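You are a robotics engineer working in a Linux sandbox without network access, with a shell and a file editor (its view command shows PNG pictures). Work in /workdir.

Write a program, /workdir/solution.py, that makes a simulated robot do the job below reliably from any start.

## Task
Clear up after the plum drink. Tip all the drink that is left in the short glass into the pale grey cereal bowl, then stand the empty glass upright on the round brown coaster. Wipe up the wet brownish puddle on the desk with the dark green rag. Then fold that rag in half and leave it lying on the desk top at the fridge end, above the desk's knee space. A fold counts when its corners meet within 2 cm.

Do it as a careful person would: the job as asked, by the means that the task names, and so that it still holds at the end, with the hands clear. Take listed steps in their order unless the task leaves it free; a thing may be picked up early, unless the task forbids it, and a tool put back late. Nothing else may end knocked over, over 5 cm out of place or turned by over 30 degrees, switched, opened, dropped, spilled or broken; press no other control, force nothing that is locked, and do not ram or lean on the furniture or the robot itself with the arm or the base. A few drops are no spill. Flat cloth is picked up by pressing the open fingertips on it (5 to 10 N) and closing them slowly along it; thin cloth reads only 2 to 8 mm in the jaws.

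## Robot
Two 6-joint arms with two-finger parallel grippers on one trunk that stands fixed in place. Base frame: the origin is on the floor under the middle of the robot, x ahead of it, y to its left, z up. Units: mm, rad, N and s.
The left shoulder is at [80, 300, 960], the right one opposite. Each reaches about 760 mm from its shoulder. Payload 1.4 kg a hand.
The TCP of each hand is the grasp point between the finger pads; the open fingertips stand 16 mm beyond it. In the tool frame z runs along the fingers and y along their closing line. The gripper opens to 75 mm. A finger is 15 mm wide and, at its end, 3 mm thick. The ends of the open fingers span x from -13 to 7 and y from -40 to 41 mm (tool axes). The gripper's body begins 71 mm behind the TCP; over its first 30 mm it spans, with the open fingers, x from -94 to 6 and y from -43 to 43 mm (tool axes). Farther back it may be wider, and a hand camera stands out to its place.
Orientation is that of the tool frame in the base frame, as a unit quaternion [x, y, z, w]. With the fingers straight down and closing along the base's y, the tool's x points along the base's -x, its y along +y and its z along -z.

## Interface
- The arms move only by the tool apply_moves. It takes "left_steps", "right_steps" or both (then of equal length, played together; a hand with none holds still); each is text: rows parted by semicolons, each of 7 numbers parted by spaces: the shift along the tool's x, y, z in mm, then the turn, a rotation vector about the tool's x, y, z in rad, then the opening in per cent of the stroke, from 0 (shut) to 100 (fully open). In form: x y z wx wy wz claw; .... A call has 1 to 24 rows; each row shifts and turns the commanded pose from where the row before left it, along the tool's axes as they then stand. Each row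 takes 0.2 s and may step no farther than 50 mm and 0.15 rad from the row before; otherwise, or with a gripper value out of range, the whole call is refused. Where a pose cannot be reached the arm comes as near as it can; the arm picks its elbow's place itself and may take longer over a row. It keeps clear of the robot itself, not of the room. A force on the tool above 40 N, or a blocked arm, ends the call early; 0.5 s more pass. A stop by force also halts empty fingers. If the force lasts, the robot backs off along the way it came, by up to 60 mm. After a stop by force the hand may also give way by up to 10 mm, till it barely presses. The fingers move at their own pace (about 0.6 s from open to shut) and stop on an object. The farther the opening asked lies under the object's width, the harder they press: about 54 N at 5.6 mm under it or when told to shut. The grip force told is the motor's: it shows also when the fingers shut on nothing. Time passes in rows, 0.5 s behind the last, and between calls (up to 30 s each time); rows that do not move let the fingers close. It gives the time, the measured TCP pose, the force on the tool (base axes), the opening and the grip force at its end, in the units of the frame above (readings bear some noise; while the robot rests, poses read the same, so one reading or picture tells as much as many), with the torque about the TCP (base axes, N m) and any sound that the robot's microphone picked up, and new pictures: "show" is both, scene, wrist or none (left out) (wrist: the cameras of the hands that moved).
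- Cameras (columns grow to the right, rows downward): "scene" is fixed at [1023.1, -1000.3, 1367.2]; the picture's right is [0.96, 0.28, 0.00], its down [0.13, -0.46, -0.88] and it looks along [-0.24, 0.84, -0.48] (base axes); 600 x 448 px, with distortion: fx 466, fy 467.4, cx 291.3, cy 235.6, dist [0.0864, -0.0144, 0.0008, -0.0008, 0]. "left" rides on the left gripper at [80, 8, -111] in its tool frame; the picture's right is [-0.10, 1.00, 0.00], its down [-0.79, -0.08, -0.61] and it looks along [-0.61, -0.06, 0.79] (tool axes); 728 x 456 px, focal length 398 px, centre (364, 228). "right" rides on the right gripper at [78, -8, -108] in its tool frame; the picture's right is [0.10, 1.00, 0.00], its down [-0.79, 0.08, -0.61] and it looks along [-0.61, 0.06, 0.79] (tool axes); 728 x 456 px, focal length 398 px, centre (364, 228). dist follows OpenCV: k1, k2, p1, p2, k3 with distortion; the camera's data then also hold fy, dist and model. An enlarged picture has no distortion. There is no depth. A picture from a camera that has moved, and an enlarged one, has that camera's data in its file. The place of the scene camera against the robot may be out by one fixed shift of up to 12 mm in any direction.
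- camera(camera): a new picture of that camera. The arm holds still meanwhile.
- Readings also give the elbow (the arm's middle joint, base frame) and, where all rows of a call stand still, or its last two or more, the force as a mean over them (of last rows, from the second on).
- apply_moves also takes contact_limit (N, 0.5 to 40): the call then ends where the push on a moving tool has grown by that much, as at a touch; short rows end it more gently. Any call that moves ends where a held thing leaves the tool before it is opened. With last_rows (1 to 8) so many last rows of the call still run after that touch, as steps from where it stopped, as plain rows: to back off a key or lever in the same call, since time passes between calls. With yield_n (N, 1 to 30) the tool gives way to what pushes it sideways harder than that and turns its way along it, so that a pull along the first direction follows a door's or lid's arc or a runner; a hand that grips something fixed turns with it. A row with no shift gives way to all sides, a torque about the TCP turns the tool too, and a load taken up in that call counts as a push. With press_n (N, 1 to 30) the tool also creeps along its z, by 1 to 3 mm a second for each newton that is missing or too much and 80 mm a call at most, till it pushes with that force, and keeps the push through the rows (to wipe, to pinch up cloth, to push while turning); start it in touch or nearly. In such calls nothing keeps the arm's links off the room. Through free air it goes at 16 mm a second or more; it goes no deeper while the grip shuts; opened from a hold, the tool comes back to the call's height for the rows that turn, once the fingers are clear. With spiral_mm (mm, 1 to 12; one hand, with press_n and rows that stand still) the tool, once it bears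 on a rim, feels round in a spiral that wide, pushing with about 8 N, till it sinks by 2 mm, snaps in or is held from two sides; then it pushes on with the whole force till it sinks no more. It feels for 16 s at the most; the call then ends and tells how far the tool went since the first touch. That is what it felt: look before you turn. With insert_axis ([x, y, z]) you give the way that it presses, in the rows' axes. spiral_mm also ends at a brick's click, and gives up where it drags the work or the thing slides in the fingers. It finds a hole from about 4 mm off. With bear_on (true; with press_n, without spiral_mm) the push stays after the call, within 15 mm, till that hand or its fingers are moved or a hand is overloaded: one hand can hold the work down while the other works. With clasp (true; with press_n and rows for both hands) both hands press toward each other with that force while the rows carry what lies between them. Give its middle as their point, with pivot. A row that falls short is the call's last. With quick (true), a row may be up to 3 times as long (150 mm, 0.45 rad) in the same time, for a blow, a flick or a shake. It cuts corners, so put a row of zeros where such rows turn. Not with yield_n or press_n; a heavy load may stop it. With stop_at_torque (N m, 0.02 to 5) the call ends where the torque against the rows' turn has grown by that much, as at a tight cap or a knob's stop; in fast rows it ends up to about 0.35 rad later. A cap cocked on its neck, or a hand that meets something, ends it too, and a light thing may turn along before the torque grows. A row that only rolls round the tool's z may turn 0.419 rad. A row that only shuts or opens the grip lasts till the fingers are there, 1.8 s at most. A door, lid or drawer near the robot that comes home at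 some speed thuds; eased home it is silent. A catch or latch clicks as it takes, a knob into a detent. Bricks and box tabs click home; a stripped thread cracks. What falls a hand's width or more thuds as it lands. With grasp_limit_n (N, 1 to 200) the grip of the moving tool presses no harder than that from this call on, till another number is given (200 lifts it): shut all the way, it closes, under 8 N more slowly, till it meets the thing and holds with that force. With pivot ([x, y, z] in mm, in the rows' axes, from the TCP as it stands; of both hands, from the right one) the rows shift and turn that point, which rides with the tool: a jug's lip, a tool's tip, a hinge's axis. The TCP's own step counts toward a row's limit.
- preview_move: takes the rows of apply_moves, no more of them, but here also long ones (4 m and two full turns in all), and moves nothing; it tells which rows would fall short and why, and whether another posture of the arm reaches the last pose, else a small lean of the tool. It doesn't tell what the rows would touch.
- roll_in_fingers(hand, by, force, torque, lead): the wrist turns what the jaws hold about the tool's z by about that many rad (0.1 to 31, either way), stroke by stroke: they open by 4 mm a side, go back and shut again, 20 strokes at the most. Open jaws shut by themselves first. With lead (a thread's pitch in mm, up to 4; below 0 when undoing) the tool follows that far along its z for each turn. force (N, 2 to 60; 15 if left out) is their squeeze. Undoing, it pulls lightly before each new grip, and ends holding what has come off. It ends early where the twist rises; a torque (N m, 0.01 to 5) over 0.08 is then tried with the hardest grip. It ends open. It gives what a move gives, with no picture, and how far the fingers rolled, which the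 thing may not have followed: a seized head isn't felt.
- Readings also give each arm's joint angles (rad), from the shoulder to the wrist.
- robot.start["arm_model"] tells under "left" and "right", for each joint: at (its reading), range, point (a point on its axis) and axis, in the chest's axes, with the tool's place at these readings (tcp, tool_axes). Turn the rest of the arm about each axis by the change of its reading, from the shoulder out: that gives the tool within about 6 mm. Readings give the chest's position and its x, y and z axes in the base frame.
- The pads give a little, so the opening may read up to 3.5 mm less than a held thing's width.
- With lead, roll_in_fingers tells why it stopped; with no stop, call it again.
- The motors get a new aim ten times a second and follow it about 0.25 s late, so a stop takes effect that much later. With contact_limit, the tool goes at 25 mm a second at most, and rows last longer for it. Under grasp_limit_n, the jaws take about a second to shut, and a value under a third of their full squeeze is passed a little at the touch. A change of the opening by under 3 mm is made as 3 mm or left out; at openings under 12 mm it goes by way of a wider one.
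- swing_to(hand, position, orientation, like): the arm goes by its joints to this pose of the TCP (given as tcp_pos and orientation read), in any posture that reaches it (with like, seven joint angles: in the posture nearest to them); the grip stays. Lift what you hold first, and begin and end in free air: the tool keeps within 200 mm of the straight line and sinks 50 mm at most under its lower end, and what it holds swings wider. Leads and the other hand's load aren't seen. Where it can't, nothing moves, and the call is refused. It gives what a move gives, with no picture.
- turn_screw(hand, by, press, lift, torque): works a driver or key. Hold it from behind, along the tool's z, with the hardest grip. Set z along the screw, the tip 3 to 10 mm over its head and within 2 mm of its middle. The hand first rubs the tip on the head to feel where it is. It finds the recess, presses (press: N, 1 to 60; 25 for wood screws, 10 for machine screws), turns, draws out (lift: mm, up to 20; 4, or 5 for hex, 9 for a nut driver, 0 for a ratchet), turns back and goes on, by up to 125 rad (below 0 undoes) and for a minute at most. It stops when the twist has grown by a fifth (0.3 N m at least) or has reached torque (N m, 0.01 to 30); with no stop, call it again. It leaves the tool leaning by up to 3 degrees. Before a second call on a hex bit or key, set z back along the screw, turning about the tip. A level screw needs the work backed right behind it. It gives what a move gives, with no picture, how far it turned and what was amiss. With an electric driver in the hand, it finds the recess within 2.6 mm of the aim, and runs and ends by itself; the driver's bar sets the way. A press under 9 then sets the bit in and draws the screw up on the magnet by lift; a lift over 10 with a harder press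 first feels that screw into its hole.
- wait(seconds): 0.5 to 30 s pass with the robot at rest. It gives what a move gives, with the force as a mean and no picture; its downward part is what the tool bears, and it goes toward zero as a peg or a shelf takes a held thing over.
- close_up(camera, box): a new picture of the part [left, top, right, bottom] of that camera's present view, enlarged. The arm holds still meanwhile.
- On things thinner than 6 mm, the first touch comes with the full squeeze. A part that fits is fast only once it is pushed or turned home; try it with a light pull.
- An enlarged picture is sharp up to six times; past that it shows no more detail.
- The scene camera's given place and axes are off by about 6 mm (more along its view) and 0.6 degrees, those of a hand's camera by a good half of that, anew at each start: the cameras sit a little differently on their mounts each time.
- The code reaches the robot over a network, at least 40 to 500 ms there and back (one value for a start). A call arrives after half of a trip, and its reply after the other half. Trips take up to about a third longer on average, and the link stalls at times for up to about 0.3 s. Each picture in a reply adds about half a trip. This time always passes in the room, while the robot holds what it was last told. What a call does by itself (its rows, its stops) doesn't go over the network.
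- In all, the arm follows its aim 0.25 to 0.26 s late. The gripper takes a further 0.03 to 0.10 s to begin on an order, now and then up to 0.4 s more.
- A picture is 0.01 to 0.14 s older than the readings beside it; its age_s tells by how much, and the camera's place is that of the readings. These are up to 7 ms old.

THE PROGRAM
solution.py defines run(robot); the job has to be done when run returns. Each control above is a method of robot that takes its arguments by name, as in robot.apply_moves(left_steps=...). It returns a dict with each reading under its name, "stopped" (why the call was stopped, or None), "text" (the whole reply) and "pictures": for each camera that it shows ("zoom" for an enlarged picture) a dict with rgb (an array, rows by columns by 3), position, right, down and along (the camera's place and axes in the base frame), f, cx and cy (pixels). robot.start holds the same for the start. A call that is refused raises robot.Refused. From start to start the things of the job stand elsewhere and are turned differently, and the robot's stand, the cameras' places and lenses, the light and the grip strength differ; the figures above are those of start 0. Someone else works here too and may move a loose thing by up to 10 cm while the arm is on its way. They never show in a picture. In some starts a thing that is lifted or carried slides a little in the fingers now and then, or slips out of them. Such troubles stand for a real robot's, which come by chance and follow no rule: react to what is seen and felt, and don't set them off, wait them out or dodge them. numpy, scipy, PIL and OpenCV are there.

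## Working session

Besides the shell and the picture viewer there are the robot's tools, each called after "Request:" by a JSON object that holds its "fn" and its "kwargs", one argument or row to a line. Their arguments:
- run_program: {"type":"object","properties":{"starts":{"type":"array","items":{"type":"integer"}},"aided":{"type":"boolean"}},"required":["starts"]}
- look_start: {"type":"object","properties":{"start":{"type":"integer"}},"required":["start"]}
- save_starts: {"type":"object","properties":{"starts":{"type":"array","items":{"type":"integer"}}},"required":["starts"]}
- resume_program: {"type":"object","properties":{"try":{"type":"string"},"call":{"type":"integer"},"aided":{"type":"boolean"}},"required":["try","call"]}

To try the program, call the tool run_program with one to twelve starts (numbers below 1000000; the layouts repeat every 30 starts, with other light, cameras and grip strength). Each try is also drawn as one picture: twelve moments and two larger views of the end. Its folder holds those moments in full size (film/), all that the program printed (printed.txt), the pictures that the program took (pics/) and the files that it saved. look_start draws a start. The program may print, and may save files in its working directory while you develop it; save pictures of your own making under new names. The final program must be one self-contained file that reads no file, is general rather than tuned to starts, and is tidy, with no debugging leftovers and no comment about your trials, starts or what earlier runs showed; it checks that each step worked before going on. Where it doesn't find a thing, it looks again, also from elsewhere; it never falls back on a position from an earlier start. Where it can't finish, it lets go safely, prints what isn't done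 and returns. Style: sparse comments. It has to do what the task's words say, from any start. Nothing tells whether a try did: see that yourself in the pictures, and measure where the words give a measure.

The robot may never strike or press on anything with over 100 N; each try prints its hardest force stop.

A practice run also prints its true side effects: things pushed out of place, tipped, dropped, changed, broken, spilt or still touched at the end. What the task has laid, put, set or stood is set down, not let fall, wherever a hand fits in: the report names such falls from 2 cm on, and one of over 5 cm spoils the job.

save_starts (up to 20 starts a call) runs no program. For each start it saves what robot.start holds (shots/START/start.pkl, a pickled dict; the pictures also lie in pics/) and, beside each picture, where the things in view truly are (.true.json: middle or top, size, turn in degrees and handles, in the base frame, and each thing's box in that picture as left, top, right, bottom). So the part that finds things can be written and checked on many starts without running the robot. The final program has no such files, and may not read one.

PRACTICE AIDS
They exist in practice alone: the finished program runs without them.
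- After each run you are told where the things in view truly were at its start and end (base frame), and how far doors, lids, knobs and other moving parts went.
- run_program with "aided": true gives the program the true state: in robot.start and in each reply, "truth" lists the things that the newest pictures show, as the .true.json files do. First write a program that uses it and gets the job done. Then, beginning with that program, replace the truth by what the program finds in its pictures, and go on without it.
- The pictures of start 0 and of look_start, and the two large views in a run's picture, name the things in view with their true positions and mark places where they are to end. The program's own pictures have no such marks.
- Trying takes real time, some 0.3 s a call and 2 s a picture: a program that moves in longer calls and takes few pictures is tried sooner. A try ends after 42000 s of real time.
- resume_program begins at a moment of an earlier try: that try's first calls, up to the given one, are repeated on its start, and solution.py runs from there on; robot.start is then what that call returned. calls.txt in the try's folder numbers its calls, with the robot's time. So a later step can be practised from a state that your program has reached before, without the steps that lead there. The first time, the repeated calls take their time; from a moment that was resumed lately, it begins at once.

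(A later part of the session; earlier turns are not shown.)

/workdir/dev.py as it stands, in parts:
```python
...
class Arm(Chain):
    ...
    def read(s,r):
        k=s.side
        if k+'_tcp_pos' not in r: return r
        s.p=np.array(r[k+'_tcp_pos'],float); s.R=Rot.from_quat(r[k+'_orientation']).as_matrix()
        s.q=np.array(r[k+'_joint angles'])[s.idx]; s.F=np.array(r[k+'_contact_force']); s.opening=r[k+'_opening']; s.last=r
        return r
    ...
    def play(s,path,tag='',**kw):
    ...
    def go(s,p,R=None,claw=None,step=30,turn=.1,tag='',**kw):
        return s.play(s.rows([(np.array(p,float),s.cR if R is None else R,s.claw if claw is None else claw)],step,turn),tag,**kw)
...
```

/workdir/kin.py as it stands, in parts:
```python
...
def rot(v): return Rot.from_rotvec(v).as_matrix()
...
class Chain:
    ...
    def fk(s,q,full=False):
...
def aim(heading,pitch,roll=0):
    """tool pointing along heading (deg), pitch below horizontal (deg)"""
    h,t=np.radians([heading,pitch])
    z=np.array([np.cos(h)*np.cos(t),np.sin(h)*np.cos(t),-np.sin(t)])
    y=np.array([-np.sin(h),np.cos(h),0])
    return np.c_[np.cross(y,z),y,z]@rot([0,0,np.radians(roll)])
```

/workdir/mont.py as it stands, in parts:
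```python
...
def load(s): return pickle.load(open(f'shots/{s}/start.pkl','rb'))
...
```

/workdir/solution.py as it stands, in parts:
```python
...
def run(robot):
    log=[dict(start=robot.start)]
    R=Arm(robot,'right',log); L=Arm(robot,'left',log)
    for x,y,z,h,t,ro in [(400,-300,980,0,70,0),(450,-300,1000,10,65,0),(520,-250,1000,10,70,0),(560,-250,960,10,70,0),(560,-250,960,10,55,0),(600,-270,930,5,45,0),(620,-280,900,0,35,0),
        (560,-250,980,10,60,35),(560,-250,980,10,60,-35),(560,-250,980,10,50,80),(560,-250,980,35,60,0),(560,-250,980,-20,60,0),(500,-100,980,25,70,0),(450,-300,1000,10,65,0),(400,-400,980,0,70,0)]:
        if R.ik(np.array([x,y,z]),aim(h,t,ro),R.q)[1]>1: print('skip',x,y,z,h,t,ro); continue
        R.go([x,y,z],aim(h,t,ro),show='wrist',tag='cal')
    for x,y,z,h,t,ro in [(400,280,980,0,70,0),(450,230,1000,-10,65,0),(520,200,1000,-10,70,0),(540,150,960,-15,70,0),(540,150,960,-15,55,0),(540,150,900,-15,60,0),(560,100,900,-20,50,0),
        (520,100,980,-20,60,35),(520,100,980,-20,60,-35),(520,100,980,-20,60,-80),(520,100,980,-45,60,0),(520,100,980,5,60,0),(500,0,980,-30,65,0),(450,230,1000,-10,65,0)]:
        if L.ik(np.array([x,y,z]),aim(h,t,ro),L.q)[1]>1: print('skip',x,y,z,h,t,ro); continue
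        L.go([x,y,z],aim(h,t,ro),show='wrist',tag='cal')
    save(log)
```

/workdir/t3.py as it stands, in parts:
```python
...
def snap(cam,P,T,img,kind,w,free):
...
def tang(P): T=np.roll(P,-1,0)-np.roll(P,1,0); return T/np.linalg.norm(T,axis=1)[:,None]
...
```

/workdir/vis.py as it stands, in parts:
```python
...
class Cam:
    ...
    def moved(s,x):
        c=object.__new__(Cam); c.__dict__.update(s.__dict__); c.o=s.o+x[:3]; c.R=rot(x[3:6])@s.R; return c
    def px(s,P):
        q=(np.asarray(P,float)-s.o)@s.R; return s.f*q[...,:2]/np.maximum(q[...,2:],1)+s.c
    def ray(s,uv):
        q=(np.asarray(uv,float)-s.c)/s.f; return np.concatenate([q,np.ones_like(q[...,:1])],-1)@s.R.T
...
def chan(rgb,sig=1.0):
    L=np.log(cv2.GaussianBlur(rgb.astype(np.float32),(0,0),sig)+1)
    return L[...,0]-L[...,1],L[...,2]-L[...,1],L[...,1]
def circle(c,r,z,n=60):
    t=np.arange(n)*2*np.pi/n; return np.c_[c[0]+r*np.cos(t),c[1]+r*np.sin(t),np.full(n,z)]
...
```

View /workdir/v/a.png

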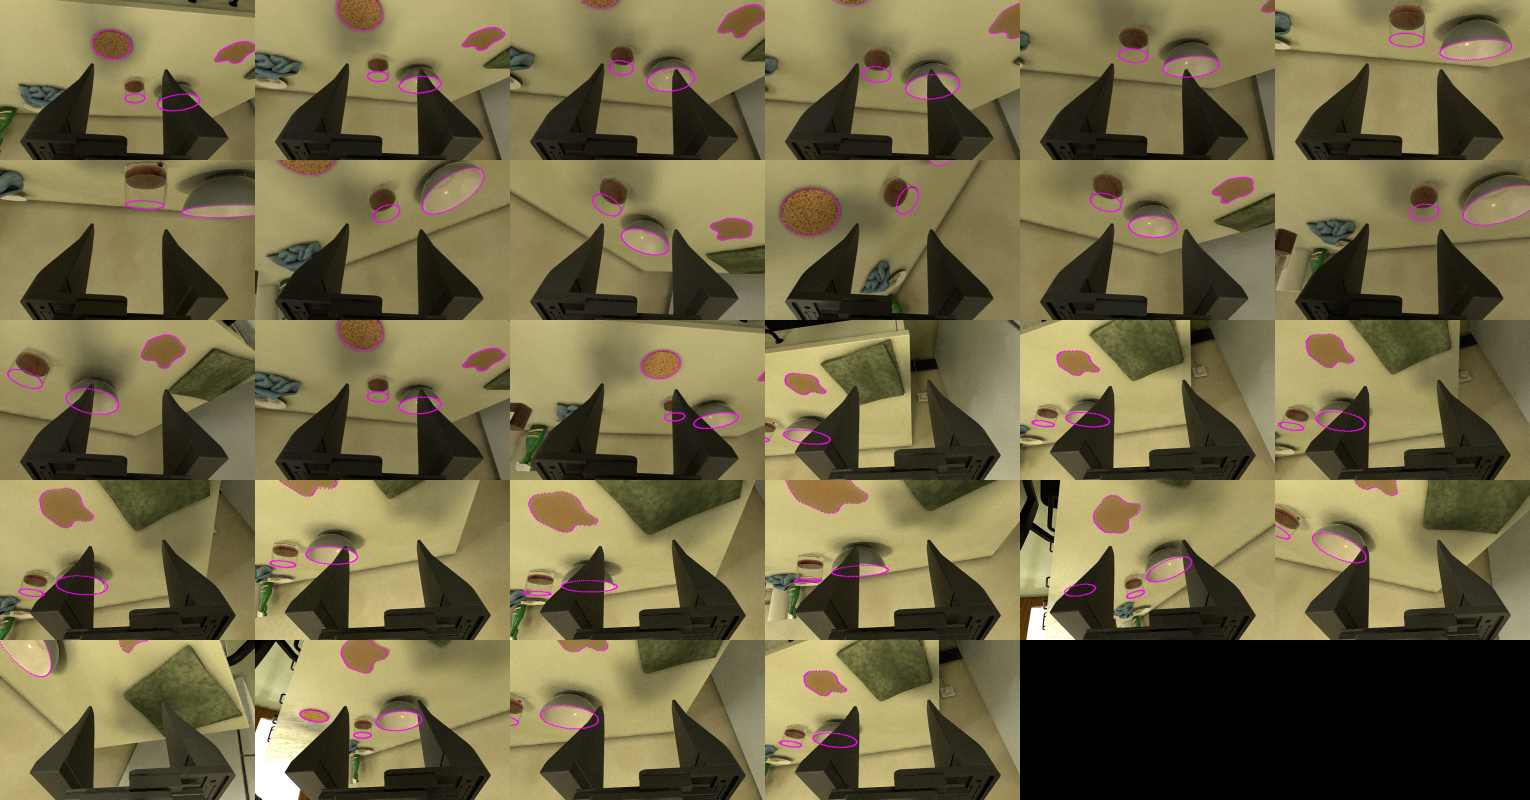

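```bash
cd /workdir; cat > t4.py <<'E'
import pickle,sys
from vis import *
from kin import *
from t3 import snap,tang
from scipy.sparse import lil_matrix
run=sys.argv[1]
log=pickle.load(open(run+'/log.pkl','rb')); st=log[0]['start']; T={t['name']:t for t in st['truth']}
E=[e for e in log[1:] if e['r']['pictures']]; out,pud=pickle.load(open(run+'/poses.pkl','rb'))
G=T['short glass']['centre'];B=T['cereal bowl']['centre'];C=T['coaster']['centre'];rc=np.array(T['green rag']['centre'])
cams=[Cam(e['r']['pictures'][e['side']]) for e in E]; n=len(E)
X=np.array([np.r_[o['dp']+o['p']-c.o-rot(o['dw'])@(o['p']-c.o),o['dw']] for o,c in zip(out,cams)])
IM=[];KP=[];sift=cv2.SIFT_create(contrastThreshold=.01)
for c in cams:
    a,b,l=chan(c.rgb,.8); ref=np.median(l[:150]); dark=(cv2.GaussianBlur(l,(0,0),1.5)<ref-.95).astype(np.uint8)
    _,lab=cv2.connectedComponents(dark); hand=np.isin(lab,np.unique(lab[-3,250:450]))&(dark>0); hand[:165]=0
    free=1-cv2.dilate(hand.astype(np.uint8),np.ones((11,11))).astype(np.float32)
    f=cv2.GaussianBlur(c.rgb.astype(np.float32),(0,0),.7)/np.median(c.rgb[:150].reshape(-1,3),0)
    IM.append(dict(free=free,rg=f[...,0]-f[...,1],g=f[...,1],bg=f[...,2]-f[...,1],b=f[...,2]))
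# point matches on rectified desk
def rect(c,z):
    xs,ys=np.meshgrid(np.arange(400,900,1.),np.arange(-450,400,1.),indexing='ij'); return c.px(np.stack([xs,ys,xs*0+z],-1)).astype(np.float32)
pn=np.c_[tang(pud)[:,1],-tang(pud)[:,0],np.zeros(len(pud))]
yl=rc[1]+111; xb=rc[0]+607
th=np.r_[34,851.5,74.5,847,50,785,yl,xb,np.zeros(len(pud))]
def curves(th):
    t=np.linspace(0,1,50)
    return [circle(C,th[4],th[5]),circle(G,th[0],th[1]),circle(B,th[2],th[3],90),pud+pn*th[8:,None],np.c_[rc[0]+150+t*400,t*0+th[6],t*0+780],np.c_[t*0+th[7],rc[1]+80-t*800,t*0+780]]
kinds=[('rg','edge'),('g','ridge'),('bg','edge'),('b','edge'),('g','edge'),('g','ridge')]
def observe(X,th,w,use):
    obs=[]
    for i,c in enumerate(cams):
        cc=c.moved(X[i])
        for k,P in enumerate(curves(th)):
            if k not in use: continue
            Tn=tang(P) if k<4 else np.tile((P[1]-P[0])/np.linalg.norm(P[1]-P[0]),(len(P),1))
            sel=((P-cc.o)@cc.R[:,2])>50
            if k==2: sel&=((P[:,:2]-B[:2])@(cc.o[:2]-B[:2]))/np.linalg.norm(cc.o[:2]-B[:2])<10
            if sel.sum()==0: continue
            Pk,U,N=snap(cc,P[sel],Tn[sel],IM[i][kinds[k][0]],kinds[k][1],w if k<4 else 2*w,IM[i]['free'])
            idx=np.array([np.abs(P-p).sum(1).argmin() for p in Pk],int)
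            if len(idx)>4: obs.append((i,k,idx,U,N))
    return obs
def resid(X,th,obs):
    cv=curves(th); cc=[c.moved(x) for c,x in zip(cams,X)]
    return np.concatenate([((cc[i].px(cv[k][idx])-U)*N).sum(1) for i,k,idx,U,N in obs])
th0=th.copy(); sth=np.r_[1,.5,1,1,1,1,30,30,np.full(len(pud),3)]
def solve(X,th,obs,fs):
    def f(v):
        X=v[:6*n].reshape(n,6);th=v[6*n:]
        return np.r_[resid(X,th,obs)/.4,(X[:,:3]/15).ravel(),(th-th0)/sth,np.diff(th[8:])/1.]
    v=np.r_[X.ravel(),th]; sc=np.r_[np.tile([1,1,1,.003,.003,.003],n),np.ones(len(th))]
    m=sum(len(o[2]) for o in obs)
    for it in range(3):
        r=f(v); J=np.stack([(f(v+np.eye(len(v))[j]*sc[j]*.01)-r)/.01 for j in range(len(v))],1)
        W=np.ones(len(r));W[:m]=1/(1+(r[:m]*.4/fs)**2)
        H=J.T@(J*W[:,None]); v=v-sc*np.linalg.solve(H,J.T@(W*r))
    sd=np.sqrt(np.diag(np.linalg.inv(H)))*sc
    return v[:6*n].reshape(n,6),v[6*n:],sd[:6*n].reshape(n,6)
for w,use in ((6,range(4)),(4,range(4)),(8,range(6)),(5,range(6)),(3,range(6)),(2,range(6))):
    obs=observe(X,th,w,use); X,th,sd=solve(X,th,obs,max(.4,w/5))
print(np.round(th[:8],1),'pud',th[8:].mean(),[round(float(np.median(np.abs(resid(X,th,[o for o in obs if o[1]==k])))),2) for k in range(6)])
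for i,(o,c,x) in enumerate(zip(out,cams,X)):
    dp=c.o+x[:3]+rot(x[3:])@(o['p']-c.o)-o['p']; o.update(dp=dp,dw=x[3:],sd=sd[i])
    print(o['side'][0],np.round(o['q'],2),'dTCP',np.round(dp,0),'dR tool',np.round(np.degrees(o['R'].T@x[3:]),1),[k for j,k,*_ in obs if j==i],np.round(sd[i,:3].max(),1))
pickle.dump((out,X,th,obs,pud),open(run+'/ba.pkl','wb'))
E
time python3 t4.py runs/005_start1;  python3 t4.py runs/005_start0
```

```text
[  32.9  851.8   72.9  848.8   50.2  784.5  320.6 1151. ] pud 2.627396816032265 [0.31, 0.09, 0.15, 0.1, 0.07, 0.1]
r [0.   0.12 1.7  0.99 1.57 0.  ] dTCP [-2. -3. -2.] dR tool [-1.9 -0.4  0.8] [0, 1, 2, 3, 4, 5] 0.3
r [-0.01  0.21  1.53  0.97  1.5  -0.16] dTCP [-3. -2. -2.] dR tool [-1.7 -0.7  1.1] [0, 1, 2, 3, 4, 5] 0.3
r [ 0.11  0.63  0.89  1.26  1.54 -0.07] dTCP [-3. -5. -2.] dR tool [-1.7 -0.7  1.1] [0, 1, 2, 3, 4, 5] 0.2
r [ 0.1   0.84  0.7   1.25  1.54 -0.07] dTCP [-4. -4. -3.] dR tool [-1.8 -0.3  1. ] [0, 1, 2, 3, 4, 5] 0.2
r [ 0.09  0.52  1.32  0.69  1.53 -0.07] dTCP [-3. -4. -3.] dR tool [-1.7 -0.3  0.8] [1, 2, 3, 4, 5] 0.3
r [ 0.05  0.53  1.48  0.33  1.54 -0.03] dTCP [-2. -4. -1.] dR tool [-1.7 -0.3  0.8] [1, 2, 4, 5] 0.3
r [ 0.05  0.56  1.68 -0.06  1.6   0.02] dTCP [-4. -3. -3.] dR tool [-1.6  0.1  0.8] [1, 2, 5] 0.7
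r [0.04 0.57 1.13 0.91 1.51 0.48] dTCP [-4. -2. -1.] dR tool [-1.7  0.6  0.8] [0, 1, 2, 5] 0.3
r [ 0.14  0.58  1.15  0.91  1.55 -0.63] dTCP [-1. -7. -3.] dR tool [-1.2 -1.2  1.2] [1, 2, 3, 4, 5] 0.3
r [-0.02  0.37  1.6   0.5   1.44  1.23] dTCP [-5.  0. -0.] dR tool [-0.6  2.   0.6] [0, 1, 2, 5] 0.5
r [ 0.05  0.66  0.97  1.05  1.3  -0.49] dTCP [-2. -7. -1.] dR tool [-1.1 -1.2  1.1] [1, 2, 3, 4, 5] 0.3
r [0.14 0.64 1.   1.02 1.8  0.43] dTCP [-3. -5. -3.] dR tool [-1.9  0.7  1.1] [1, 2, 5] 0.8
r [ 0.43  0.72  0.83  1.23  1.57 -0.01] dTCP [-2. -6. -3.] dR tool [-1.5 -0.3  1.2] [1, 2, 3, 4, 5] 0.2
r [-0.    0.23  1.5   0.99  1.5  -0.17] dTCP [-3. -3. -2.] dR tool [-1.6 -0.7  1. ] [0, 1, 2, 3, 4, 5] 0.3
r [-0.29  0.18  1.63  1.    1.48 -0.28] dTCP [-1. -3. -2.] dR tool [-1.9 -1.   1. ] [0, 1, 2, 3, 4, 5] 0.4
l [0.06 0.11 1.71 0.98 1.59 0.05] dTCP [-4.  2. -5.] dR tool [-0.1  3.6  1.2] [1, 2, 3, 4, 5] 0.4
l [0.18 0.23 1.5  0.97 1.58 0.01] dTCP [-4.  6. -7.] dR tool [-0.   3.7  1.3] [1, 2, 3, 4, 5] 0.4
l [0.21 0.69 0.81 1.29 1.58 0.03] dTCP [ -7.   6. -10.] dR tool [-0.1  4.4  1.3] [1, 2, 3, 4, 5] 0.3
l [0.3  0.83 0.71 1.24 1.58 0.04] dTCP [-5.  8. -6.] dR tool [-0.2  3.8  1.3] [1, 2, 3, 4, 5] 0.2
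l [0.31 0.52 1.32 0.69 1.6  0.04] dTCP [5. 5. 1.] dR tool [-0.1  2.   1.4] [1, 2, 3, 4, 5] 0.2
l [0.3  0.6  1.39 0.62 1.6  0.04] dTCP [-3.  7. -8.] dR tool [-0.1  4.   1.5] [1, 2, 3, 4, 5] 0.2
l [0.38 0.6  1.45 0.39 1.6  0.03] dTCP [ -1.   8. -12.] dR tool [-0.1  4.   1.4] [1, 2, 3, 4, 5] 0.2
l [ 0.47  0.59  1.15  0.9   1.63 -0.5 ] dTCP [ -0.  11. -10.] dR tool [2.1 3.6 1.5] [1, 2, 3, 5] 0.3
l [0.36 0.58 1.15 0.9  1.58 0.62] dTCP [ -4.   6. -10.] dR tool [-2.4  3.   1.6] [1, 2, 3, 4, 5] 0.3
l [0.32 0.47 1.38 0.79 1.56 1.37] dTCP [ -4.   4. -12.] dR tool [-4.   0.2  1.6] [2, 3, 4, 5] 0.3
l [ 0.37  0.62  1.04  0.99  1.38 -0.35] dTCP [-1. 10. -9.] dR tool [1.2 3.7 0.4] [0, 1, 2, 3, 5] 0.3
l [0.45 0.65 0.98 1.04 1.83 0.48] dTCP [-3.  9. -8.] dR tool [-1.6  3.1  2.6] [1, 2, 3, 4, 5] 0.3
l [0.18 0.25 1.49 0.97 1.57 0.01] dTCP [-4.  4. -8.] dR tool [-0.1  3.8  1.4] [1, 2, 3, 4, 5] 0.3
[  32.8  852.2   73.4  849.    50.3  784.7  321.1 1153.8] pud 2.337194794485626 [0.28, 0.1, 0.13, 0.07, 0.05, 0.08]
r [-0.    0.11  1.72  0.98  1.57 -0.  ] dTCP [-8. -3. 11.] dR tool [ 1.4 -1.1 -2.4] [0, 1, 2, 3, 4, 5] 0.3
r [-0.01  0.21  1.52  0.98  1.49 -0.17] dTCP [-8. -3. 10.] dR tool [ 1.6 -0.8 -2.7] [0, 1, 2, 3, 4, 5] 0.2
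r [ 0.1   0.63  0.9   1.25  1.54 -0.07] dTCP [-8. -3. 11.] dR tool [ 1.6 -1.  -2.4] [0, 1, 2, 3, 4, 5] 0.2
r [ 0.1   0.85  0.68  1.26  1.54 -0.07] dTCP [-9. -1. 11.] dR tool [ 1.7 -0.8 -2.7] [0, 1, 2, 3, 4, 5] 0.2
r [ 0.09  0.52  1.32  0.7   1.52 -0.07] dTCP [-10.  -1.   9.] dR tool [ 1.6 -0.7 -2.6] [1, 2, 3, 4, 5] 0.3
r [ 0.05  0.53  1.48  0.33  1.54 -0.03] dTCP [-12.  -0.   8.] dR tool [ 1.3 -0.7 -2.7] [1, 2, 4, 5] 0.5
r [ 0.05  0.55  1.69 -0.06  1.6   0.02] dTCP [-14.   2.   6.] dR tool [ 1.4 -0.7 -2.4] [1, 2, 5] 2.5
r [0.04 0.56 1.14 0.9  1.51 0.49] dTCP [-12.   2.   8.] dR tool [ 1.  -1.6 -2.6] [1, 2, 5] 2.3
r [ 0.14  0.58  1.15  0.91  1.56 -0.63] dTCP [-6. -4. 12.] dR tool [ 1.9  0.  -2.3] [0, 1, 2, 3, 4, 5] 0.2
r [-0.02  0.37  1.6   0.5   1.44  1.23] dTCP [-13.   5.   6.] dR tool [-0.2 -1.3 -2.9] [0, 1, 2, 5] 0.4
r [ 0.05  0.65  0.98  1.05  1.3  -0.49] dTCP [-6. -7.  9.] dR tool [ 2.  -0.1 -2.6] [0, 1, 2, 3, 4, 5] 0.3
r [0.14 0.64 1.   1.02 1.8  0.43] dTCP [-11.   3.  10.] dR tool [ 1.  -1.5 -2.1] [1, 2, 5] 2.1
r [ 0.42  0.72  0.82  1.23  1.58 -0.01] dTCP [-5. -3. 10.] dR tool [ 1.9 -1.  -2.4] [1, 2, 3, 4, 5] 0.2
r [-0.01  0.22  1.52  0.98  1.5  -0.17] dTCP [-8. -2. 11.] dR tool [ 1.6 -0.8 -2.7] [0, 1, 2, 3, 4, 5] 0.2
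r [-0.3   0.17  1.63  1.    1.47 -0.28] dTCP [-9. -3. 11.] dR tool [ 1.6 -0.6 -2.5] [0, 1, 2, 3, 4, 5] 0.3
l [0.06 0.12 1.71 0.98 1.59 0.06] dTCP [-1. -1.  3.] dR tool [ 0.2 -4.  -3.1] [1, 2, 3, 4, 5] 0.3
l [0.17 0.24 1.5  0.98 1.58 0.01] dTCP [-2. -2.  4.] dR tool [-0.2 -4.  -3.2] [0, 1, 2, 3, 4, 5] 0.3
l [0.21 0.69 0.79 1.3  1.58 0.03] dTCP [ 1. -3.  9.] dR tool [-0.1 -5.1 -3.1] [1, 2, 3, 4, 5] 0.3
l [0.3  0.83 0.71 1.25 1.58 0.04] dTCP [-5. -4.  2.] dR tool [-0.1 -3.8 -2.9] [0, 1, 2, 3, 4, 5] 0.2
l [0.3  0.52 1.35 0.69 1.59 0.04] dTCP [-10.  -1.  -3.] dR tool [-0.2 -2.2 -3. ] [0, 1, 2, 3, 4, 5] 0.2
l [0.3  0.61 1.37 0.63 1.6  0.04] dTCP [-3. -3.  6.] dR tool [-0.1 -3.8 -3. ] [1, 2, 3, 4, 5] 0.2
l [0.38 0.61 1.43 0.39 1.59 0.04] dTCP [-5. -2.  8.] dR tool [-0.1 -3.6 -3. ] [0, 1, 2, 4, 5] 0.5
l [ 0.47  0.59  1.13  0.91  1.63 -0.49] dTCP [-5. -4.  4.] dR tool [-2.1 -3.1 -3.1] [0, 1, 2, 3, 5] 0.3
l [0.36 0.58 1.15 0.9  1.58 0.61] dTCP [-4. -6.  6.] dR tool [ 1.9 -3.1 -2.6] [1, 2, 4, 5] 0.6
l [0.32 0.46 1.38 0.79 1.56 1.37] dTCP [-3. -5.  8.] dR tool [ 3.5 -0.9 -2.6] [2, 3, 4, 5] 0.4
l [ 0.37  0.62  1.03  0.99  1.37 -0.36] dTCP [-5. -2.  5.] dR tool [-1.9 -3.2 -2.2] [0, 1, 2, 3, 5] 0.3
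l [0.45 0.64 0.99 1.04 1.83 0.48] dTCP [-4. -5.  4.] dR tool [ 1.4 -3.4 -3.8] [1, 2, 4, 5] 0.6
l [0.18 0.25 1.5  0.96 1.58 0.01] dTCP [-2. -4.  5.] dR tool [-0.1 -4.  -2.9] [0, 1, 2, 3, 4, 5] 0.3
real	0m18.056s
user	0m19.222s
sys	0m0.853s
```

```bash
cd /workdir; cat > t5.py <<'E'
import pickle,sys
from vis import *
from kin import *
np.set_printoptions(suppress=True,linewidth=200)
for run in sys.argv[1:]:
    st=pickle.load(open(run+'/log.pkl','rb'))[0]['start']; out=pickle.load(open(run+'/ba.pkl','rb'))[0]
    for side in('right','left'):
        ch=Chain(st,side); O=[o for o in out if o['side']==side]
        def res(v):
            r=[]
            for o in O:
                p,R,P,A=ch.fk(o['q'],True); J=np.vstack([np.cross(A,p-P).T,A.T]); d=J@v[:6]
                r.append(np.r_[d[:3]+R@v[6:9]-o['dp'],np.degrees(d[3:]+R@v[9:12]-o['dw'])*5])
            return np.array(r)
        s=least_squares(lambda v:np.r_[res(v).ravel(),v[:6]/.04,v[6:9]/3,v[9:]/.006],np.zeros(12),loss='soft_l1',x_scale=[.01]*6+[1]*3+[.01]*3)
        r=res(s.x); print(run,side,'dq',np.round(np.degrees(s.x[:6]),1),'mount',np.round(s.x[6:9],1),np.round(np.degrees(s.x[9:]),1))
        print('  pos',np.round(np.linalg.norm(r[:,:3],axis=1),1),'\n  ang',np.round(np.linalg.norm(r[:,3:],axis=1)/5,1))
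        print('  fk vs reading',np.round(max(np.linalg.norm(ch.fk(o['q'])[0]-o['p']) for o in O),1))
E
python3 t5.py runs/005_start0 runs/005_start1
python3 - <<'E'
s=open('/workdir/solution.py').read()
s=s.replace("R.go([x,y,z],aim(h,t,ro),show='wrist',tag='cal')","r=R.go([x,y,z],aim(h,t,ro),tag='cal'); R.play([(R.cp,R.cR,100)]*3,show='wrist',tag='rest')")
s=s.replace("L.go([x,y,z],aim(h,t,ro),show='wrist',tag='cal')","r=L.go([x,y,z],aim(h,t,ro),tag='cal'); L.play([(L.cp,L.cR,100)]*3,show='wrist',tag='rest')")
open('/workdir/solution.py','w').write(s)
E
```

```text
runs/005_start0 right dq [ 0.9 -0.5  0.9 -1.2  1.7 -1.7] mount [  5.3  -2.2 -13.4] [ 0.3 -0.1 -0. ]
  pos [1.2 1.5 1.1 2.5 0.9 1.  1.5 1.5 0.4 1.9 0.7 1.7 2.  1.5 1.6] 
  ang [0.3 0.2 0.2 0.1 0.2 0.4 0.4 0.2 0.3 0.4 0.3 0.2 0.3 0.2 0.3]
  fk vs reading 1.0
runs/005_start0 left dq [ 0.5 -2.3  3.8 -5.   0.4  3.3] mount [ 5.5  2.7 -4.6] [-0.1 -0.2 -0.1]
  pos [ 3.7  2.9  3.3  7.7 10.5  0.5  0.6  5.7  1.1  2.8  4.9  2.6  3.6] 
  ang [0.4 0.3 1.4 0.1 1.5 0.1 0.2 0.3 0.4 0.5 0.5 0.1 0.3]
  fk vs reading 0.9
runs/005_start1 right dq [-1.  -0.2  0.5 -0.6 -2.4  0.1] mount [ 4.2 -2.6 -0.7] [0.2 0.  0. ]
  pos [1.9 0.8 1.2 2.1 0.9 2.2 2.3 0.8 1.2 1.2 1.  2.  1.8 0.4 2.5] 
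  ang [0.3 0.2 0.4 0.2 0.2 0.2 0.4 0.2 0.2 0.6 0.3 0.3 0.4 0.1 0.2]
  fk vs reading 1.0
runs/005_start1 left dq [-0.4  2.  -2.7  4.4 -0.  -1.6] mount [-1.   0.9  2.8] [0.1 0.1 0. ]
  pos [ 3.7  1.6  1.7  3.3 13.3  1.6  2.   4.6  1.4  2.4  4.6  2.2  2.7] 
  ang [0.3 0.1 0.6 0.1 1.8 0.2 0.2 0.3 0.4 0.7 0.3 0.4 0.1]
  fk vs reading 0.9
```

Request:
{"fn": "run_program", "kwargs": {
  "starts": [1,3],
  "aided": true
}}

```text
start 1: the program ran to its end; ended at 99 s after 56 calls; force stops 0; side effects: none; picture: runs/006_start1/film.png
truly, at the start (base frame, mm): short glass middle [720.0, -245.0, 816.0], turned -60.0 degrees; cereal bowl middle [753.0, -79.0, 814.0], turned 91.0 degrees; coaster middle [552.0, -328.0, 783.0], turned -77.0 degrees; green rag middle [553.0, 209.0, 787.0], its own corners [[446.0, 281.0, 783.0], [449.0, 266.0, 790.0], [626.0, 300.0, 790.0], [625.0, 303.0, 783.0]], 53% lying open; desk top fridge end top [790.0, -90.0, 780.0], turned -90.0 degrees; wide desk drawer middle [652.0, -76.0, 670.0], slid to 0.0 (shut 0.0, open 340.0)
truly, at the end (base frame, mm): short glass middle [720.0, -245.0, 816.0], turned -60.0 degrees; cereal bowl middle [753.0, -79.0, 814.0], turned 91.0 degrees; coaster middle [552.0, -328.0, 783.0], turned -77.0 degrees; green rag middle [553.0, 209.0, 787.0], its own corners [[446.0, 281.0, 783.0], [449.0, 266.0, 790.0], [626.0, 300.0, 790.0], [625.0, 303.0, 783.0]], 53% lying open; desk top fridge end top [790.0, -90.0, 780.0], turned -90.0 degrees
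truly, parts that move: wide desk drawer slides from 0 (shut) to 340 (open) mm: 0 at the start, 0 to 0 on the way, 0 at the end
skip 500 0 980 -30 65 0

start 3: the program ran to its end; ended at 105 s after 56 calls; force stops 0; side effects: none; picture: runs/006_start3/film.png
truly, at the start (base frame, mm): short glass middle [688.0, -297.0, 816.0], turned 52.0 degrees; cereal bowl middle [770.0, -42.0, 814.0], turned -162.0 degrees; coaster middle [537.0, -182.0, 783.0], turned -160.0 degrees; green rag middle [553.0, 209.0, 787.0], its own corners [[446.0, 281.0, 783.0], [449.0, 266.0, 790.0], [626.0, 300.0, 790.0], [625.0, 303.0, 783.0]], 53% lying open; desk top fridge end top [790.0, -90.0, 780.0], turned -90.0 degrees; wide desk drawer middle [652.0, -76.0, 670.0], slid to 0.0 (shut 0.0, open 340.0)
truly, at the end (base frame, mm): short glass middle [688.0, -297.0, 816.0], turned 52.0 degrees; cereal bowl middle [770.0, -42.0, 814.0], turned -162.0 degrees; coaster middle [537.0, -182.0, 783.0], turned -160.0 degrees; green rag middle [553.0, 209.0, 787.0], its own corners [[446.0, 281.0, 783.0], [449.0, 266.0, 790.0], [626.0, 300.0, 790.0], [625.0, 303.0, 783.0]], 53% lying open; desk top fridge end top [790.0, -90.0, 780.0], turned -90.0 degrees
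truly, parts that move: wide desk drawer slides from 0 (shut) to 340 (open) mm: 0 at the start, 0 to 0 on the way, 0 at the end
skip 500 0 980 -30 65 0
```

```bash
cd /workdir; for s in 1 3; do python3 t3.py runs/006_start$s >/dev/null; python3 t4.py runs/006_start$s | head -1; done; python3 t5.py runs/006_start1 runs/006_start3; grep '^l' runs/006_start1/notes.txt | sed -n 5,12p | cut -c1-100
```

```text
[  32.8  851.8   73.   848.7   50.1  784.8  320.5 1150.8] pud 2.5985031455268186 [0.25, 0.09, 0.17, 0.09, 0.06, 0.09]
[  33.   852.3   73.5  849.2   50.5  784.4  322.4 1153.8] pud 2.8549934677710014 [0.39, 0.08, 0.12, 0.08, 0.05, 0.08]
runs/006_start1 right dq [-1.  -0.1  0.4 -0.6 -2.4  0.1] mount [ 4.5 -2.7 -0.4] [0.2 0.1 0. ]
  pos [2.1 0.7 1.3 1.4 1.1 1.6 2.4 0.5 1.1 1.4 0.9 1.8 1.9 0.5 2.7] 
  ang [0.3 0.1 0.2 0.1 0.2 0.3 0.2 0.1 0.2 0.4 0.2 0.2 0.4 0.1 0.2]
  fk vs reading 0.9
runs/006_start1 left dq [-0.5  2.1 -2.4  4.1 -0.1 -1.7] mount [-1.6  0.8  1.1] [0.1 0.1 0. ]
  pos [4.6 1.9 2.4 2.7 1.3 1.3 1.4 3.9 2.6 3.8 3.8 1.7 3.1] 
  ang [0.2 0.1 0.1 0.1 0.2 0.1 0.2 0.3 0.4 0.6 0.3 0.1 0.1]
  fk vs reading 1.0
runs/006_start3 right dq [ 0.5 -1.3  1.5 -3.   1.   0.1] mount [ 3.3 -3.  -2. ] [-0.  -0.2  0. ]
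  pos [ 2.3  2.   2.   3.8  1.5  2.5 26.8  2.6  3.   5.9  2.5  4.5  3.8  1.8  2.2] 
  ang [0.2 0.1 0.2 0.  0.2 0.2 3.3 0.2 0.4 0.4 0.4 0.2 0.5 0.1 0.2]
  fk vs reading 0.9
runs/006_start3 left dq [-0.2 -0.4  0.6 -0.5 -0.9 -0. ] mount [-1.4  4.2  2.9] [-0.1  0.  -0. ]
  pos [1.4 0.9 0.9 1.4 0.6 0.9 6.5 1.8 0.9 1.5 1.5 0.5 1.4] 
  ang [0.3 0.2 0.2 0.1 0.1 0.1 1.1 0.1 0.2 0.3 0.3 0.2 0.2]
  fk vs reading 1.0
l cal        t=61.4 cmd [ 520.  200. 1000.] got [ 0.2  1.8 -0.1] dR [ 0.1 -0.6 -0.2] F [-10.5   3.6 
l rest       t=62.7 cmd [ 520.  200. 1000.] got [0.6 1.8 1.2] dR [ 0.1 -0.7 -0.2] F [-8.4  2.6 -5.1]
l cal        t=64.1 cmd [540. 150. 960.] got [-0.5  1.7  2.7] dR [-0.  -0.6  0.2] F [-3.9  1.8 -0.5]
l rest       t=65.5 cmd [540. 150. 960.] got [-0.5  1.4  2.7] dR [-0.1 -0.5  0.1] F [-5.6  3.1 -1.5]
l cal        t=67.0 cmd [540. 150. 960.] got [ 1.7  0.  -0.9] dR [-0.1  0.3  0. ] F [ 9.8 -2.8  2.3]
l rest       t=68.3 cmd [540. 150. 960.] got [-0.4  0.8 -5.3] dR [0.1 0.7 0.1] F [ 3.6 -1.2  1.4] op
l cal        t=69.5 cmd [540. 150. 900.] got [0.8 0.  6.7] dR [-0.1 -0.7  0. ] F [-6.6  2.8 -0.6] op
l rest       t=70.8 cmd [540. 150. 900.] got [ 0.7 -0.1  6.8] dR [-0.2 -0.7  0.1] F [-2.1  1.2  1.4]
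```

```bash
cd /workdir; cat > t5.py <<'E'
import pickle,sys
from vis import *
from kin import *
np.set_printoptions(suppress=True,linewidth=200)
for run in sys.argv[1:]:
    st=pickle.load(open(run+'/log.pkl','rb'))[0]['start']; out=pickle.load(open(run+'/ba.pkl','rb'))[0]
    for side in('right','left'):
        ch=Chain(st,side); O=[o for o in out if o['side']==side and o['sd'][:3].max()<.45]
        F=[ch.fk(o['q'],True) for o in O]
        for name in('joints','sep','tcp','joints+g','joints+gain','joints+base'):
            def res(v):
                r=[]
                for o,(p,R,P,A) in zip(O,F):
                    J=np.vstack([np.cross(A,p-P).T,A.T]); dq=v[:6]
                    if name=='joints+g': dq=dq+v[12:18]*(np.cross(A,p-P)[:,2]/500)
                    if name=='joints+gain': dq=dq+v[12:18]*(o['q']-ch.at)
                    d=J@dq
                    if name=='sep': d[:3]=J[:3]@v[12:18]
                    if name=='tcp': d[:3]=v[12:15]*300
                    if name=='joints+base': d[:3]+=v[12:15]*300
                    r.append(np.r_[d[:3]+R@v[6:9]-o['dp'],np.degrees(d[3:]+R@v[9:12]-o['dw'])*5])
                return np.array(r)
            s=least_squares(lambda v:np.r_[res(v).ravel(),v[:6]/.04,v[6:9]/3,v[9:12]/.006,v[12:]/.03],np.zeros(18),loss='soft_l1',x_scale=[.01]*6+[1]*3+[.01]*9)
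            r=res(s.x); print(run[5:],side[0],'%-12s'%name,'pos %.1f ang %.2f'%(np.sqrt((r[:,:3]**2).sum(1).mean()),np.sqrt((r[:,3:]**2).sum(1).mean())/5),'dq',np.round(np.degrees(s.x[:6]),1),'m',np.round(s.x[6:9],1),np.round(np.degrees(s.x[12:]),1))
E
python3 t5.py runs/006_start1 runs/006_start3 runs/005_start0 | grep -v '005_start0 l'
```

```text
006_start1 r joints       pos 1.4 ang 0.22 dq [-0.9  0.1 -0.1 -0.3 -2.2  0.2] m [ 5.4 -2.5 -0.2] [0. 0. 0. 0. 0. 0.]
006_start1 r sep          pos 1.4 ang 0.22 dq [-0.6 -0.1 -0.1 -0.1 -2.1  0.4] m [ 4.7 -1.3 -0.1] [-0.6  0.1 -0.1 -0.1 -1.2 -0.3]
006_start1 r tcp          pos 1.4 ang 0.22 dq [-0.6 -0.1 -0.1 -0.1 -2.1  0.4] m [ 4.3 -0.  -1.5] [ 0.3 -0.6 -0.3  0.   0.   0. ]
006_start1 r joints+g     pos 1.3 ang 0.21 dq [-0.9  0.1  0.2 -0.4 -2.2  0.2] m [ 5.5 -2.5  0.3] [-0.  -0.   0.7 -1.6  0.  -0.4]
006_start1 r joints+gain  pos 1.1 ang 0.18 dq [-0.9 -0.1 -0.2 -0.4 -2.2  0.2] m [ 5.3 -2.7  0.6] [-0.3 -0.5 -0.7 -0.5 -0.4 -0.3]
006_start1 r joints+base  pos 1.0 ang 0.22 dq [-0.5 -0.1 -0.3  0.1 -2.1  0.5] m [ 4.5 -1.5 -1.9] [ 0.2 -0.8 -0.8  0.   0.   0. ]
006_start1 l joints       pos 2.9 ang 0.27 dq [-0.5  2.1 -2.4  4.1 -0.1 -1.7] m [-1.6  0.8  1.1] [0. 0. 0. 0. 0. 0.]
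006_start1 l sep          pos 2.0 ang 0.19 dq [-0.1  1.4  1.4  1.4  0.2 -1.4] m [2.1 1.9 2. ] [-0.9  0.9 -0.6  1.6 -1.2 -0.4]
006_start1 l tcp          pos 2.9 ang 0.19 dq [-0.1  1.4  1.4  1.4  0.2 -1.4] m [ 3.9  1.8 -2.1] [ 0.1  0.9 -1.6  0.   0.   0. ]
006_start1 l joints+g     pos 2.4 ang 0.26 dq [-0.5  3.  -3.7  4.2 -0.  -1.7] m [-0.4  0.3  3.2] [ 0.   1.1 -1.3 -2.4 -0.3 -0.4]
006_start1 l joints+gain  pos 1.7 ang 0.34 dq [-0.1  2.6 -3.3  4.5  0.  -1.6] m [-0.1  1.   1. ] [-1.2 -0.9  0.  -0.5 -0.5 -0.2]
006_start1 l joints+base  pos 1.1 ang 0.19 dq [ 0.   0.1 -0.2  4.2  0.2 -1.3] m [ 2.   1.3 -1.1] [ 2.6 -0.2 -0.7  0.   0.   0. ]
006_start3 r joints       pos 2.4 ang 0.25 dq [ 0.4 -0.7  0.6 -2.5  1.1  0.1] m [ 4.9 -0.9 -2.6] [0. 0. 0. 0. 0. 0.]
006_start3 r sep          pos 2.0 ang 0.23 dq [ 0.1 -1.  -1.  -1.   1.  -0.2] m [-0.1 -1.5 -2.2] [ 0.8 -0.3  0.  -0.8  2.3 -0.3]
006_start3 r tcp          pos 2.3 ang 0.23 dq [ 0.1 -1.  -1.  -1.   1.  -0.2] m [-5.2 -3.   1. ] [-0.6 -0.1  0.7  0.   0.   0. ]
006_start3 r joints+g     pos 2.2 ang 0.24 dq [ 0.4 -1.2  1.7 -2.8  1.1  0.1] m [ 4.9 -1.  -2.2] [-0.  -0.4  1.6 -1.9  0.1 -0.2]
006_start3 r joints+gain  pos 1.6 ang 0.30 dq [ 0.4 -1.5  1.1 -2.8  1.1  0. ] m [ 3.7 -1.4 -0.3] [ 0.4 -0.1 -0.7 -0.6 -0.1 -0.3]
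006_start3 r joints+base  pos 1.0 ang 0.23 dq [ 0.2  0.1 -0.5 -2.6  1.  -0.1] m [-0.5 -1.5 -0.4] [-2.   0.1 -0.1  0.   0.   0. ]
006_start3 l joints       pos 2.3 ang 0.38 dq [-0.2 -0.4  0.6 -0.5 -0.8 -0. ] m [-1.6  3.9  2.7] [0. 0. 0. 0. 0. 0.]
006_start3 l sep          pos 2.1 ang 0.32 dq [-1.1 -0.1 -0.1 -0.1 -1.2 -0.8] m [-2.6  3.6  3. ] [-0.   0.  -0.1  0.5 -0.5 -0.6]
006_start3 l tcp          pos 2.1 ang 0.32 dq [-1.1 -0.1 -0.1 -0.1 -1.2 -0.8] m [-2.6  3.6  2.1] [-0.2 -0.1 -0.2  0.   0.   0. ]
006_start3 l joints+g     pos 2.2 ang 0.36 dq [-0.2 -1.4  0.7 -0.5 -0.9 -0.1] m [-1.8  3.8  4.2] [-0.  -0.8 -0.3  0.1 -0.3 -0.7]
006_start3 l joints+gain  pos 2.1 ang 0.35 dq [-0.4 -0.7  0.7 -0.5 -0.9 -0.1] m [-1.7  3.6  4.2] [ 0.5  0.2 -0.2 -0.2 -0.9 -0.2]
006_start3 l joints+base  pos 2.1 ang 0.36 dq [-0.3  0.  -0.6  0.1 -0.9 -0.1] m [-2.7  4.   1.3] [-0.5 -0.  -0.9  0.   0.   0. ]
005_start0 r joints       pos 1.5 ang 0.26 dq [ 0.9 -0.3  0.9 -1.5  1.7 -1.7] m [  5.5  -1.9 -15.1] [0. 0. 0. 0. 0. 0.]
005_start0 r sep          pos 1.3 ang 0.22 dq [ 0.1 -0.3 -0.3 -0.3  1.3 -2.3] m [  4.3  -3.9 -13.5] [ 0.8  0.   0.  -0.1  1.  -0.6]
005_start0 r tcp          pos 1.4 ang 0.22 dq [ 0.1 -0.3 -0.3 -0.3  1.3 -2.3] m [ 3.9 -5.5 -9.2] [-0.4  0.7  0.7  0.   0.   0. ]
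005_start0 r joints+g     pos 1.4 ang 0.23 dq [ 0.9 -1.4  0.9 -1.4  1.7 -1.7] m [  5.2  -2.  -13.1] [ 0.  -0.8 -0.4  0.3 -0.1 -1.4]
005_start0 r joints+gain  pos 1.4 ang 0.20 dq [ 0.9 -0.8  1.  -1.3  1.7 -1.7] m [  5.3  -2.1 -12.2] [-0.1  0.5  0.  -0.4 -0.6 -0.3]
005_start0 r joints+base  pos 1.1 ang 0.23 dq [ 0.3  0.1 -0.5 -0.6  1.4 -2.2] m [  4.5  -3.3 -13.2] [-0.8  1.1 -0.5  0.   0.   0. ]
```

```bash
cd /workdir; cat > t6.py <<'E'
import pickle
from vis import *
from kin import *
np.set_printoptions(suppress=True,linewidth=200)
for side in('left','right'):
    M=[];acc=[]
    for s in range(30):
        d=pickle.load(open(f'shots/{s}/start.pkl','rb')); c=Cam(d['pictures'][side]); p=np.array(d[side+'_tcp_pos']);R=Rot.from_quat(d[side+'_orientation']).as_matrix()
        M.append(np.r_[R.T@(c.o-p),(R.T@c.R).ravel(),c.f,c.c,c.rgb.shape[:2]])
    M=np.array(M);print(side,np.round(M.mean(0),3),'\n  sd',np.round(M.std(0),3))
log=pickle.load(open('runs/006_start1/log.pkl','rb')); E=[e for e in log[1:] if e['r']['pictures']]
ims=[]
for side in('right','left'):
    st=np.array([e['r']['pictures'][side]['rgb'] for e in E if e['side']==side]).astype(np.float32)
    for e in E:
        if e['side']==side: print(np.round(np.median(e['r']['pictures'][side]['rgb'][:150].reshape(-1,3),0)).astype(int),end='')
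    print()
    im=(np.clip(np.median(st,0)/120,0,1)**.6*255).astype(np.uint8)[140:].copy()
    e=[e for e in E if e['side']==side][0]; c=Cam(e['r']['pictures'][side]); p=np.array(e['r'][side+'_tcp_pos']);R=Rot.from_quat(e['r'][side+'_orientation']).as_matrix()
    im=cv2.resize(im,None,fx=2,fy=2,interpolation=cv2.INTER_CUBIC)
    for P in [(x,y,16) for x in(-13,7) for y in(-37.5,37.5)]+[(0,y,0) for y in(-37.5,37.5)]:
        u=(c.px(p+R@np.array(P))-[0,140])*2+.5; cv2.circle(im,tuple(np.round(u).astype(int)),3,(255,0,0),-1)
    ims.append(im)
cv2.imwrite('v/a.png',np.vstack(ims)[...,::-1])
E
python3 t6.py
```

```text
left [  80.157    7.974 -111.716   -0.097   -0.787   -0.609    0.995   -0.077   -0.059   -0.      -0.612    0.791  398.5    363.5    227.5    456.     728.   ] 
  sd [0.65  0.803 0.198 0.001 0.001 0.001 0.    0.001 0.001 0.001 0.001 0.001 0.    0.    0.    0.    0.   ]
right [  80.581   -7.709 -110.205    0.098   -0.787   -0.609    0.995    0.077    0.06    -0.001   -0.612    0.791  398.5    363.5    227.5    456.     728.   ] 
  sd [0.888 0.656 0.509 0.001 0.001 0.001 0.    0.001 0.001 0.001 0.001 0.001 0.    0.    0.    0.    0.   ]
[96 90 61][95 89 59][99 93 63][89 84 56][77 72 47][82 76 49][76 71 47][84 78 52][82 76 50][84 77 51][81 76 49][84 78 53][80 75 51][83 78 52][94 88 60]
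[74 71 48][59 57 37][61 59 39][75 66 39][94 82 54][77 67 38][93 87 57][94 88 57][88 76 49][87 81 52][92 86 56][88 78 52][62 60 39]
```

View /workdir/v/a.png

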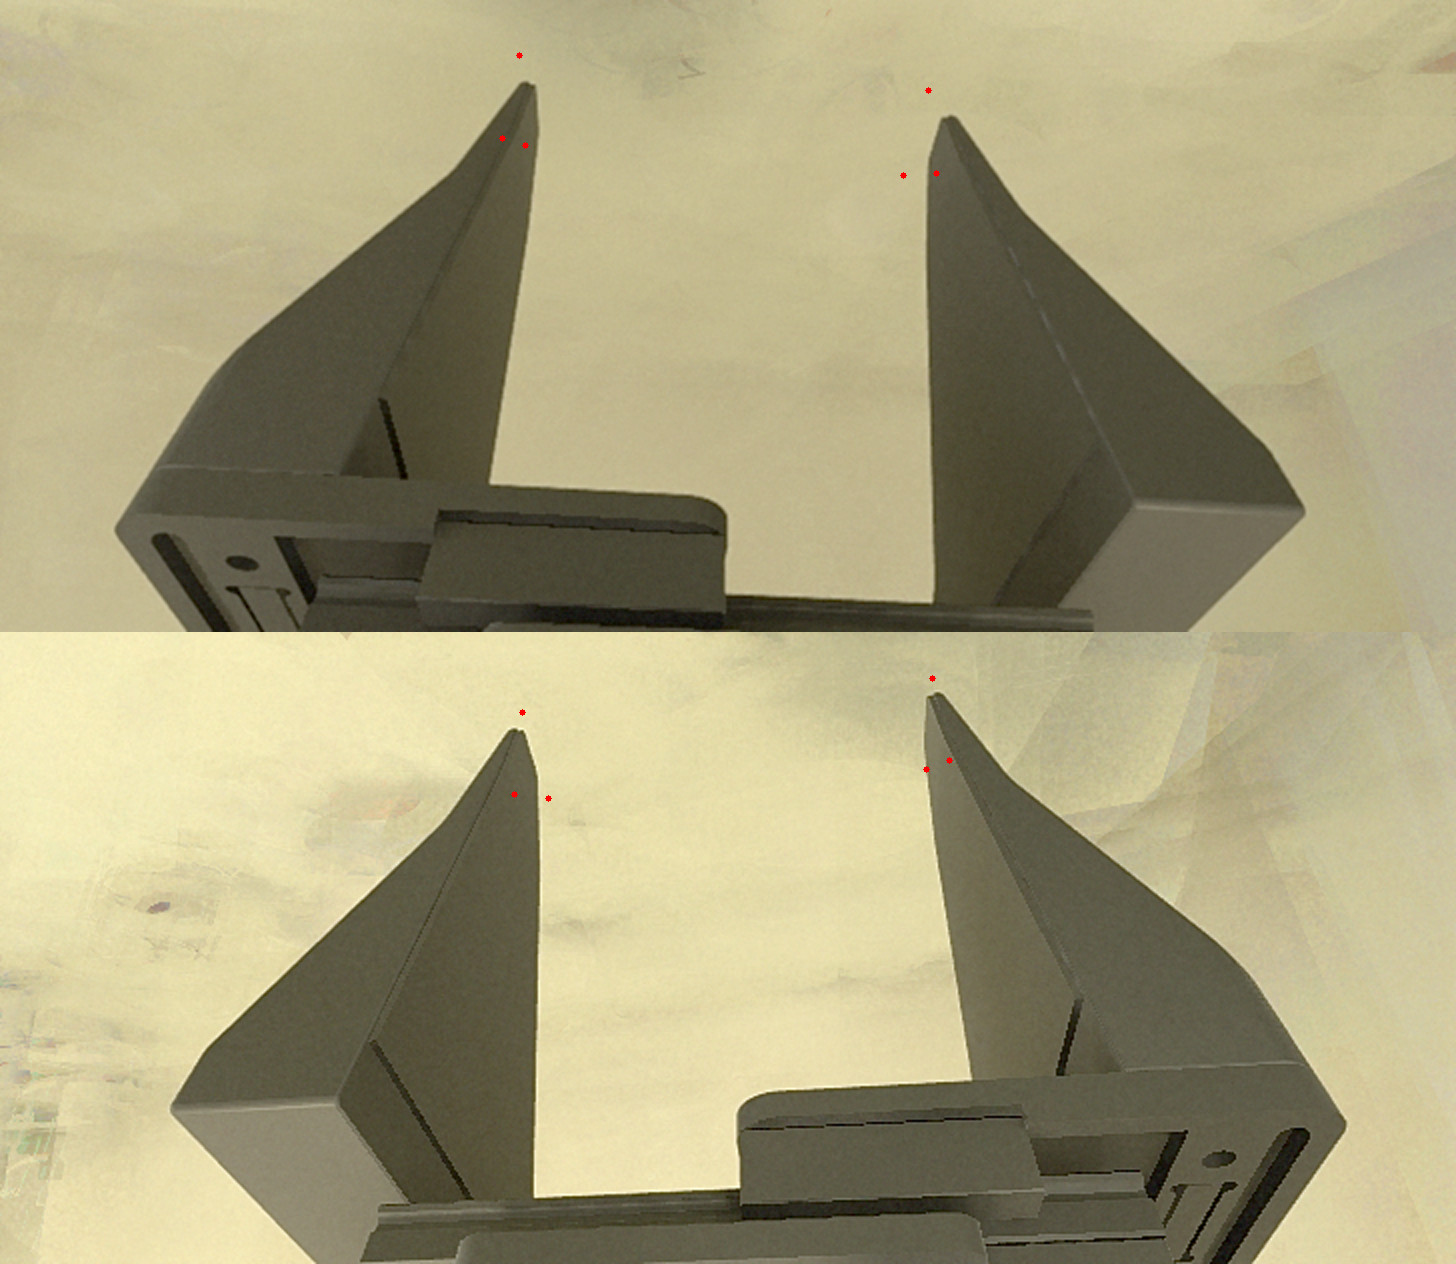

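```bash
cd /workdir; cat > t7.py <<'E'
import pickle
from vis import *
from kin import *
ims=[]
log=pickle.load(open('runs/006_start1/log.pkl','rb')); E=[e for e in log[1:] if e['r']['pictures']]
im=E[6]['r']['pictures']['right']['rgb'][0:200,340:500][::-1,::-1]
g=cv2.resize((np.clip(im/130,0,1)**.8*255).astype(np.uint8),None,fx=3.4,fy=3.4,interpolation=cv2.INTER_CUBIC)
log0=pickle.load(open('runs/005_start0/log.pkl','rb')); E0=[e for e in log0[1:] if e['r']['pictures']]
S=lambda s:pickle.load(open(f'shots/{s}/start.pkl','rb'))['pictures']['scene']
for p in [E[0]['r']['pictures']['right'],E0[10]['r']['pictures']['right'],E0[15]['r']['pictures']['left'],S(0)]:
    c=Cam(p); gray=cv2.GaussianBlur(c.rgb.astype(np.float32).mean(2),(0,0),1.)
    gray=np.clip(gray/np.percentile(gray,90)*230,0,255).astype(np.uint8)
    L=cv2.createLineSegmentDetector(0,.8,.6,1.).detect(gray)[0][:,0]
    im=cv2.cvtColor(gray,8)
    for l in L:
        if np.hypot(*(l[:2]-l[2:]))<50: continue
        n=np.cross(c.ray(l[:2]),c.ray(l[2:]));n/=np.linalg.norm(n);k=np.abs(n).argmin()
        col=[(255,0,0),(0,255,0),(0,0,255)][k] if abs(n[k])<.1 else (255,255,0)
        cv2.line(im,tuple(l[:2].astype(int)),tuple(l[2:].astype(int)),col,2)
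    ims.append(cv2.resize(im,(544,340)))
cv2.imwrite('v/a.png',np.hstack([g,np.vstack(ims[:2]),np.vstack(ims[2:])])[...,::-1])
E
python3 t7.py
```

```text
(no output)
```

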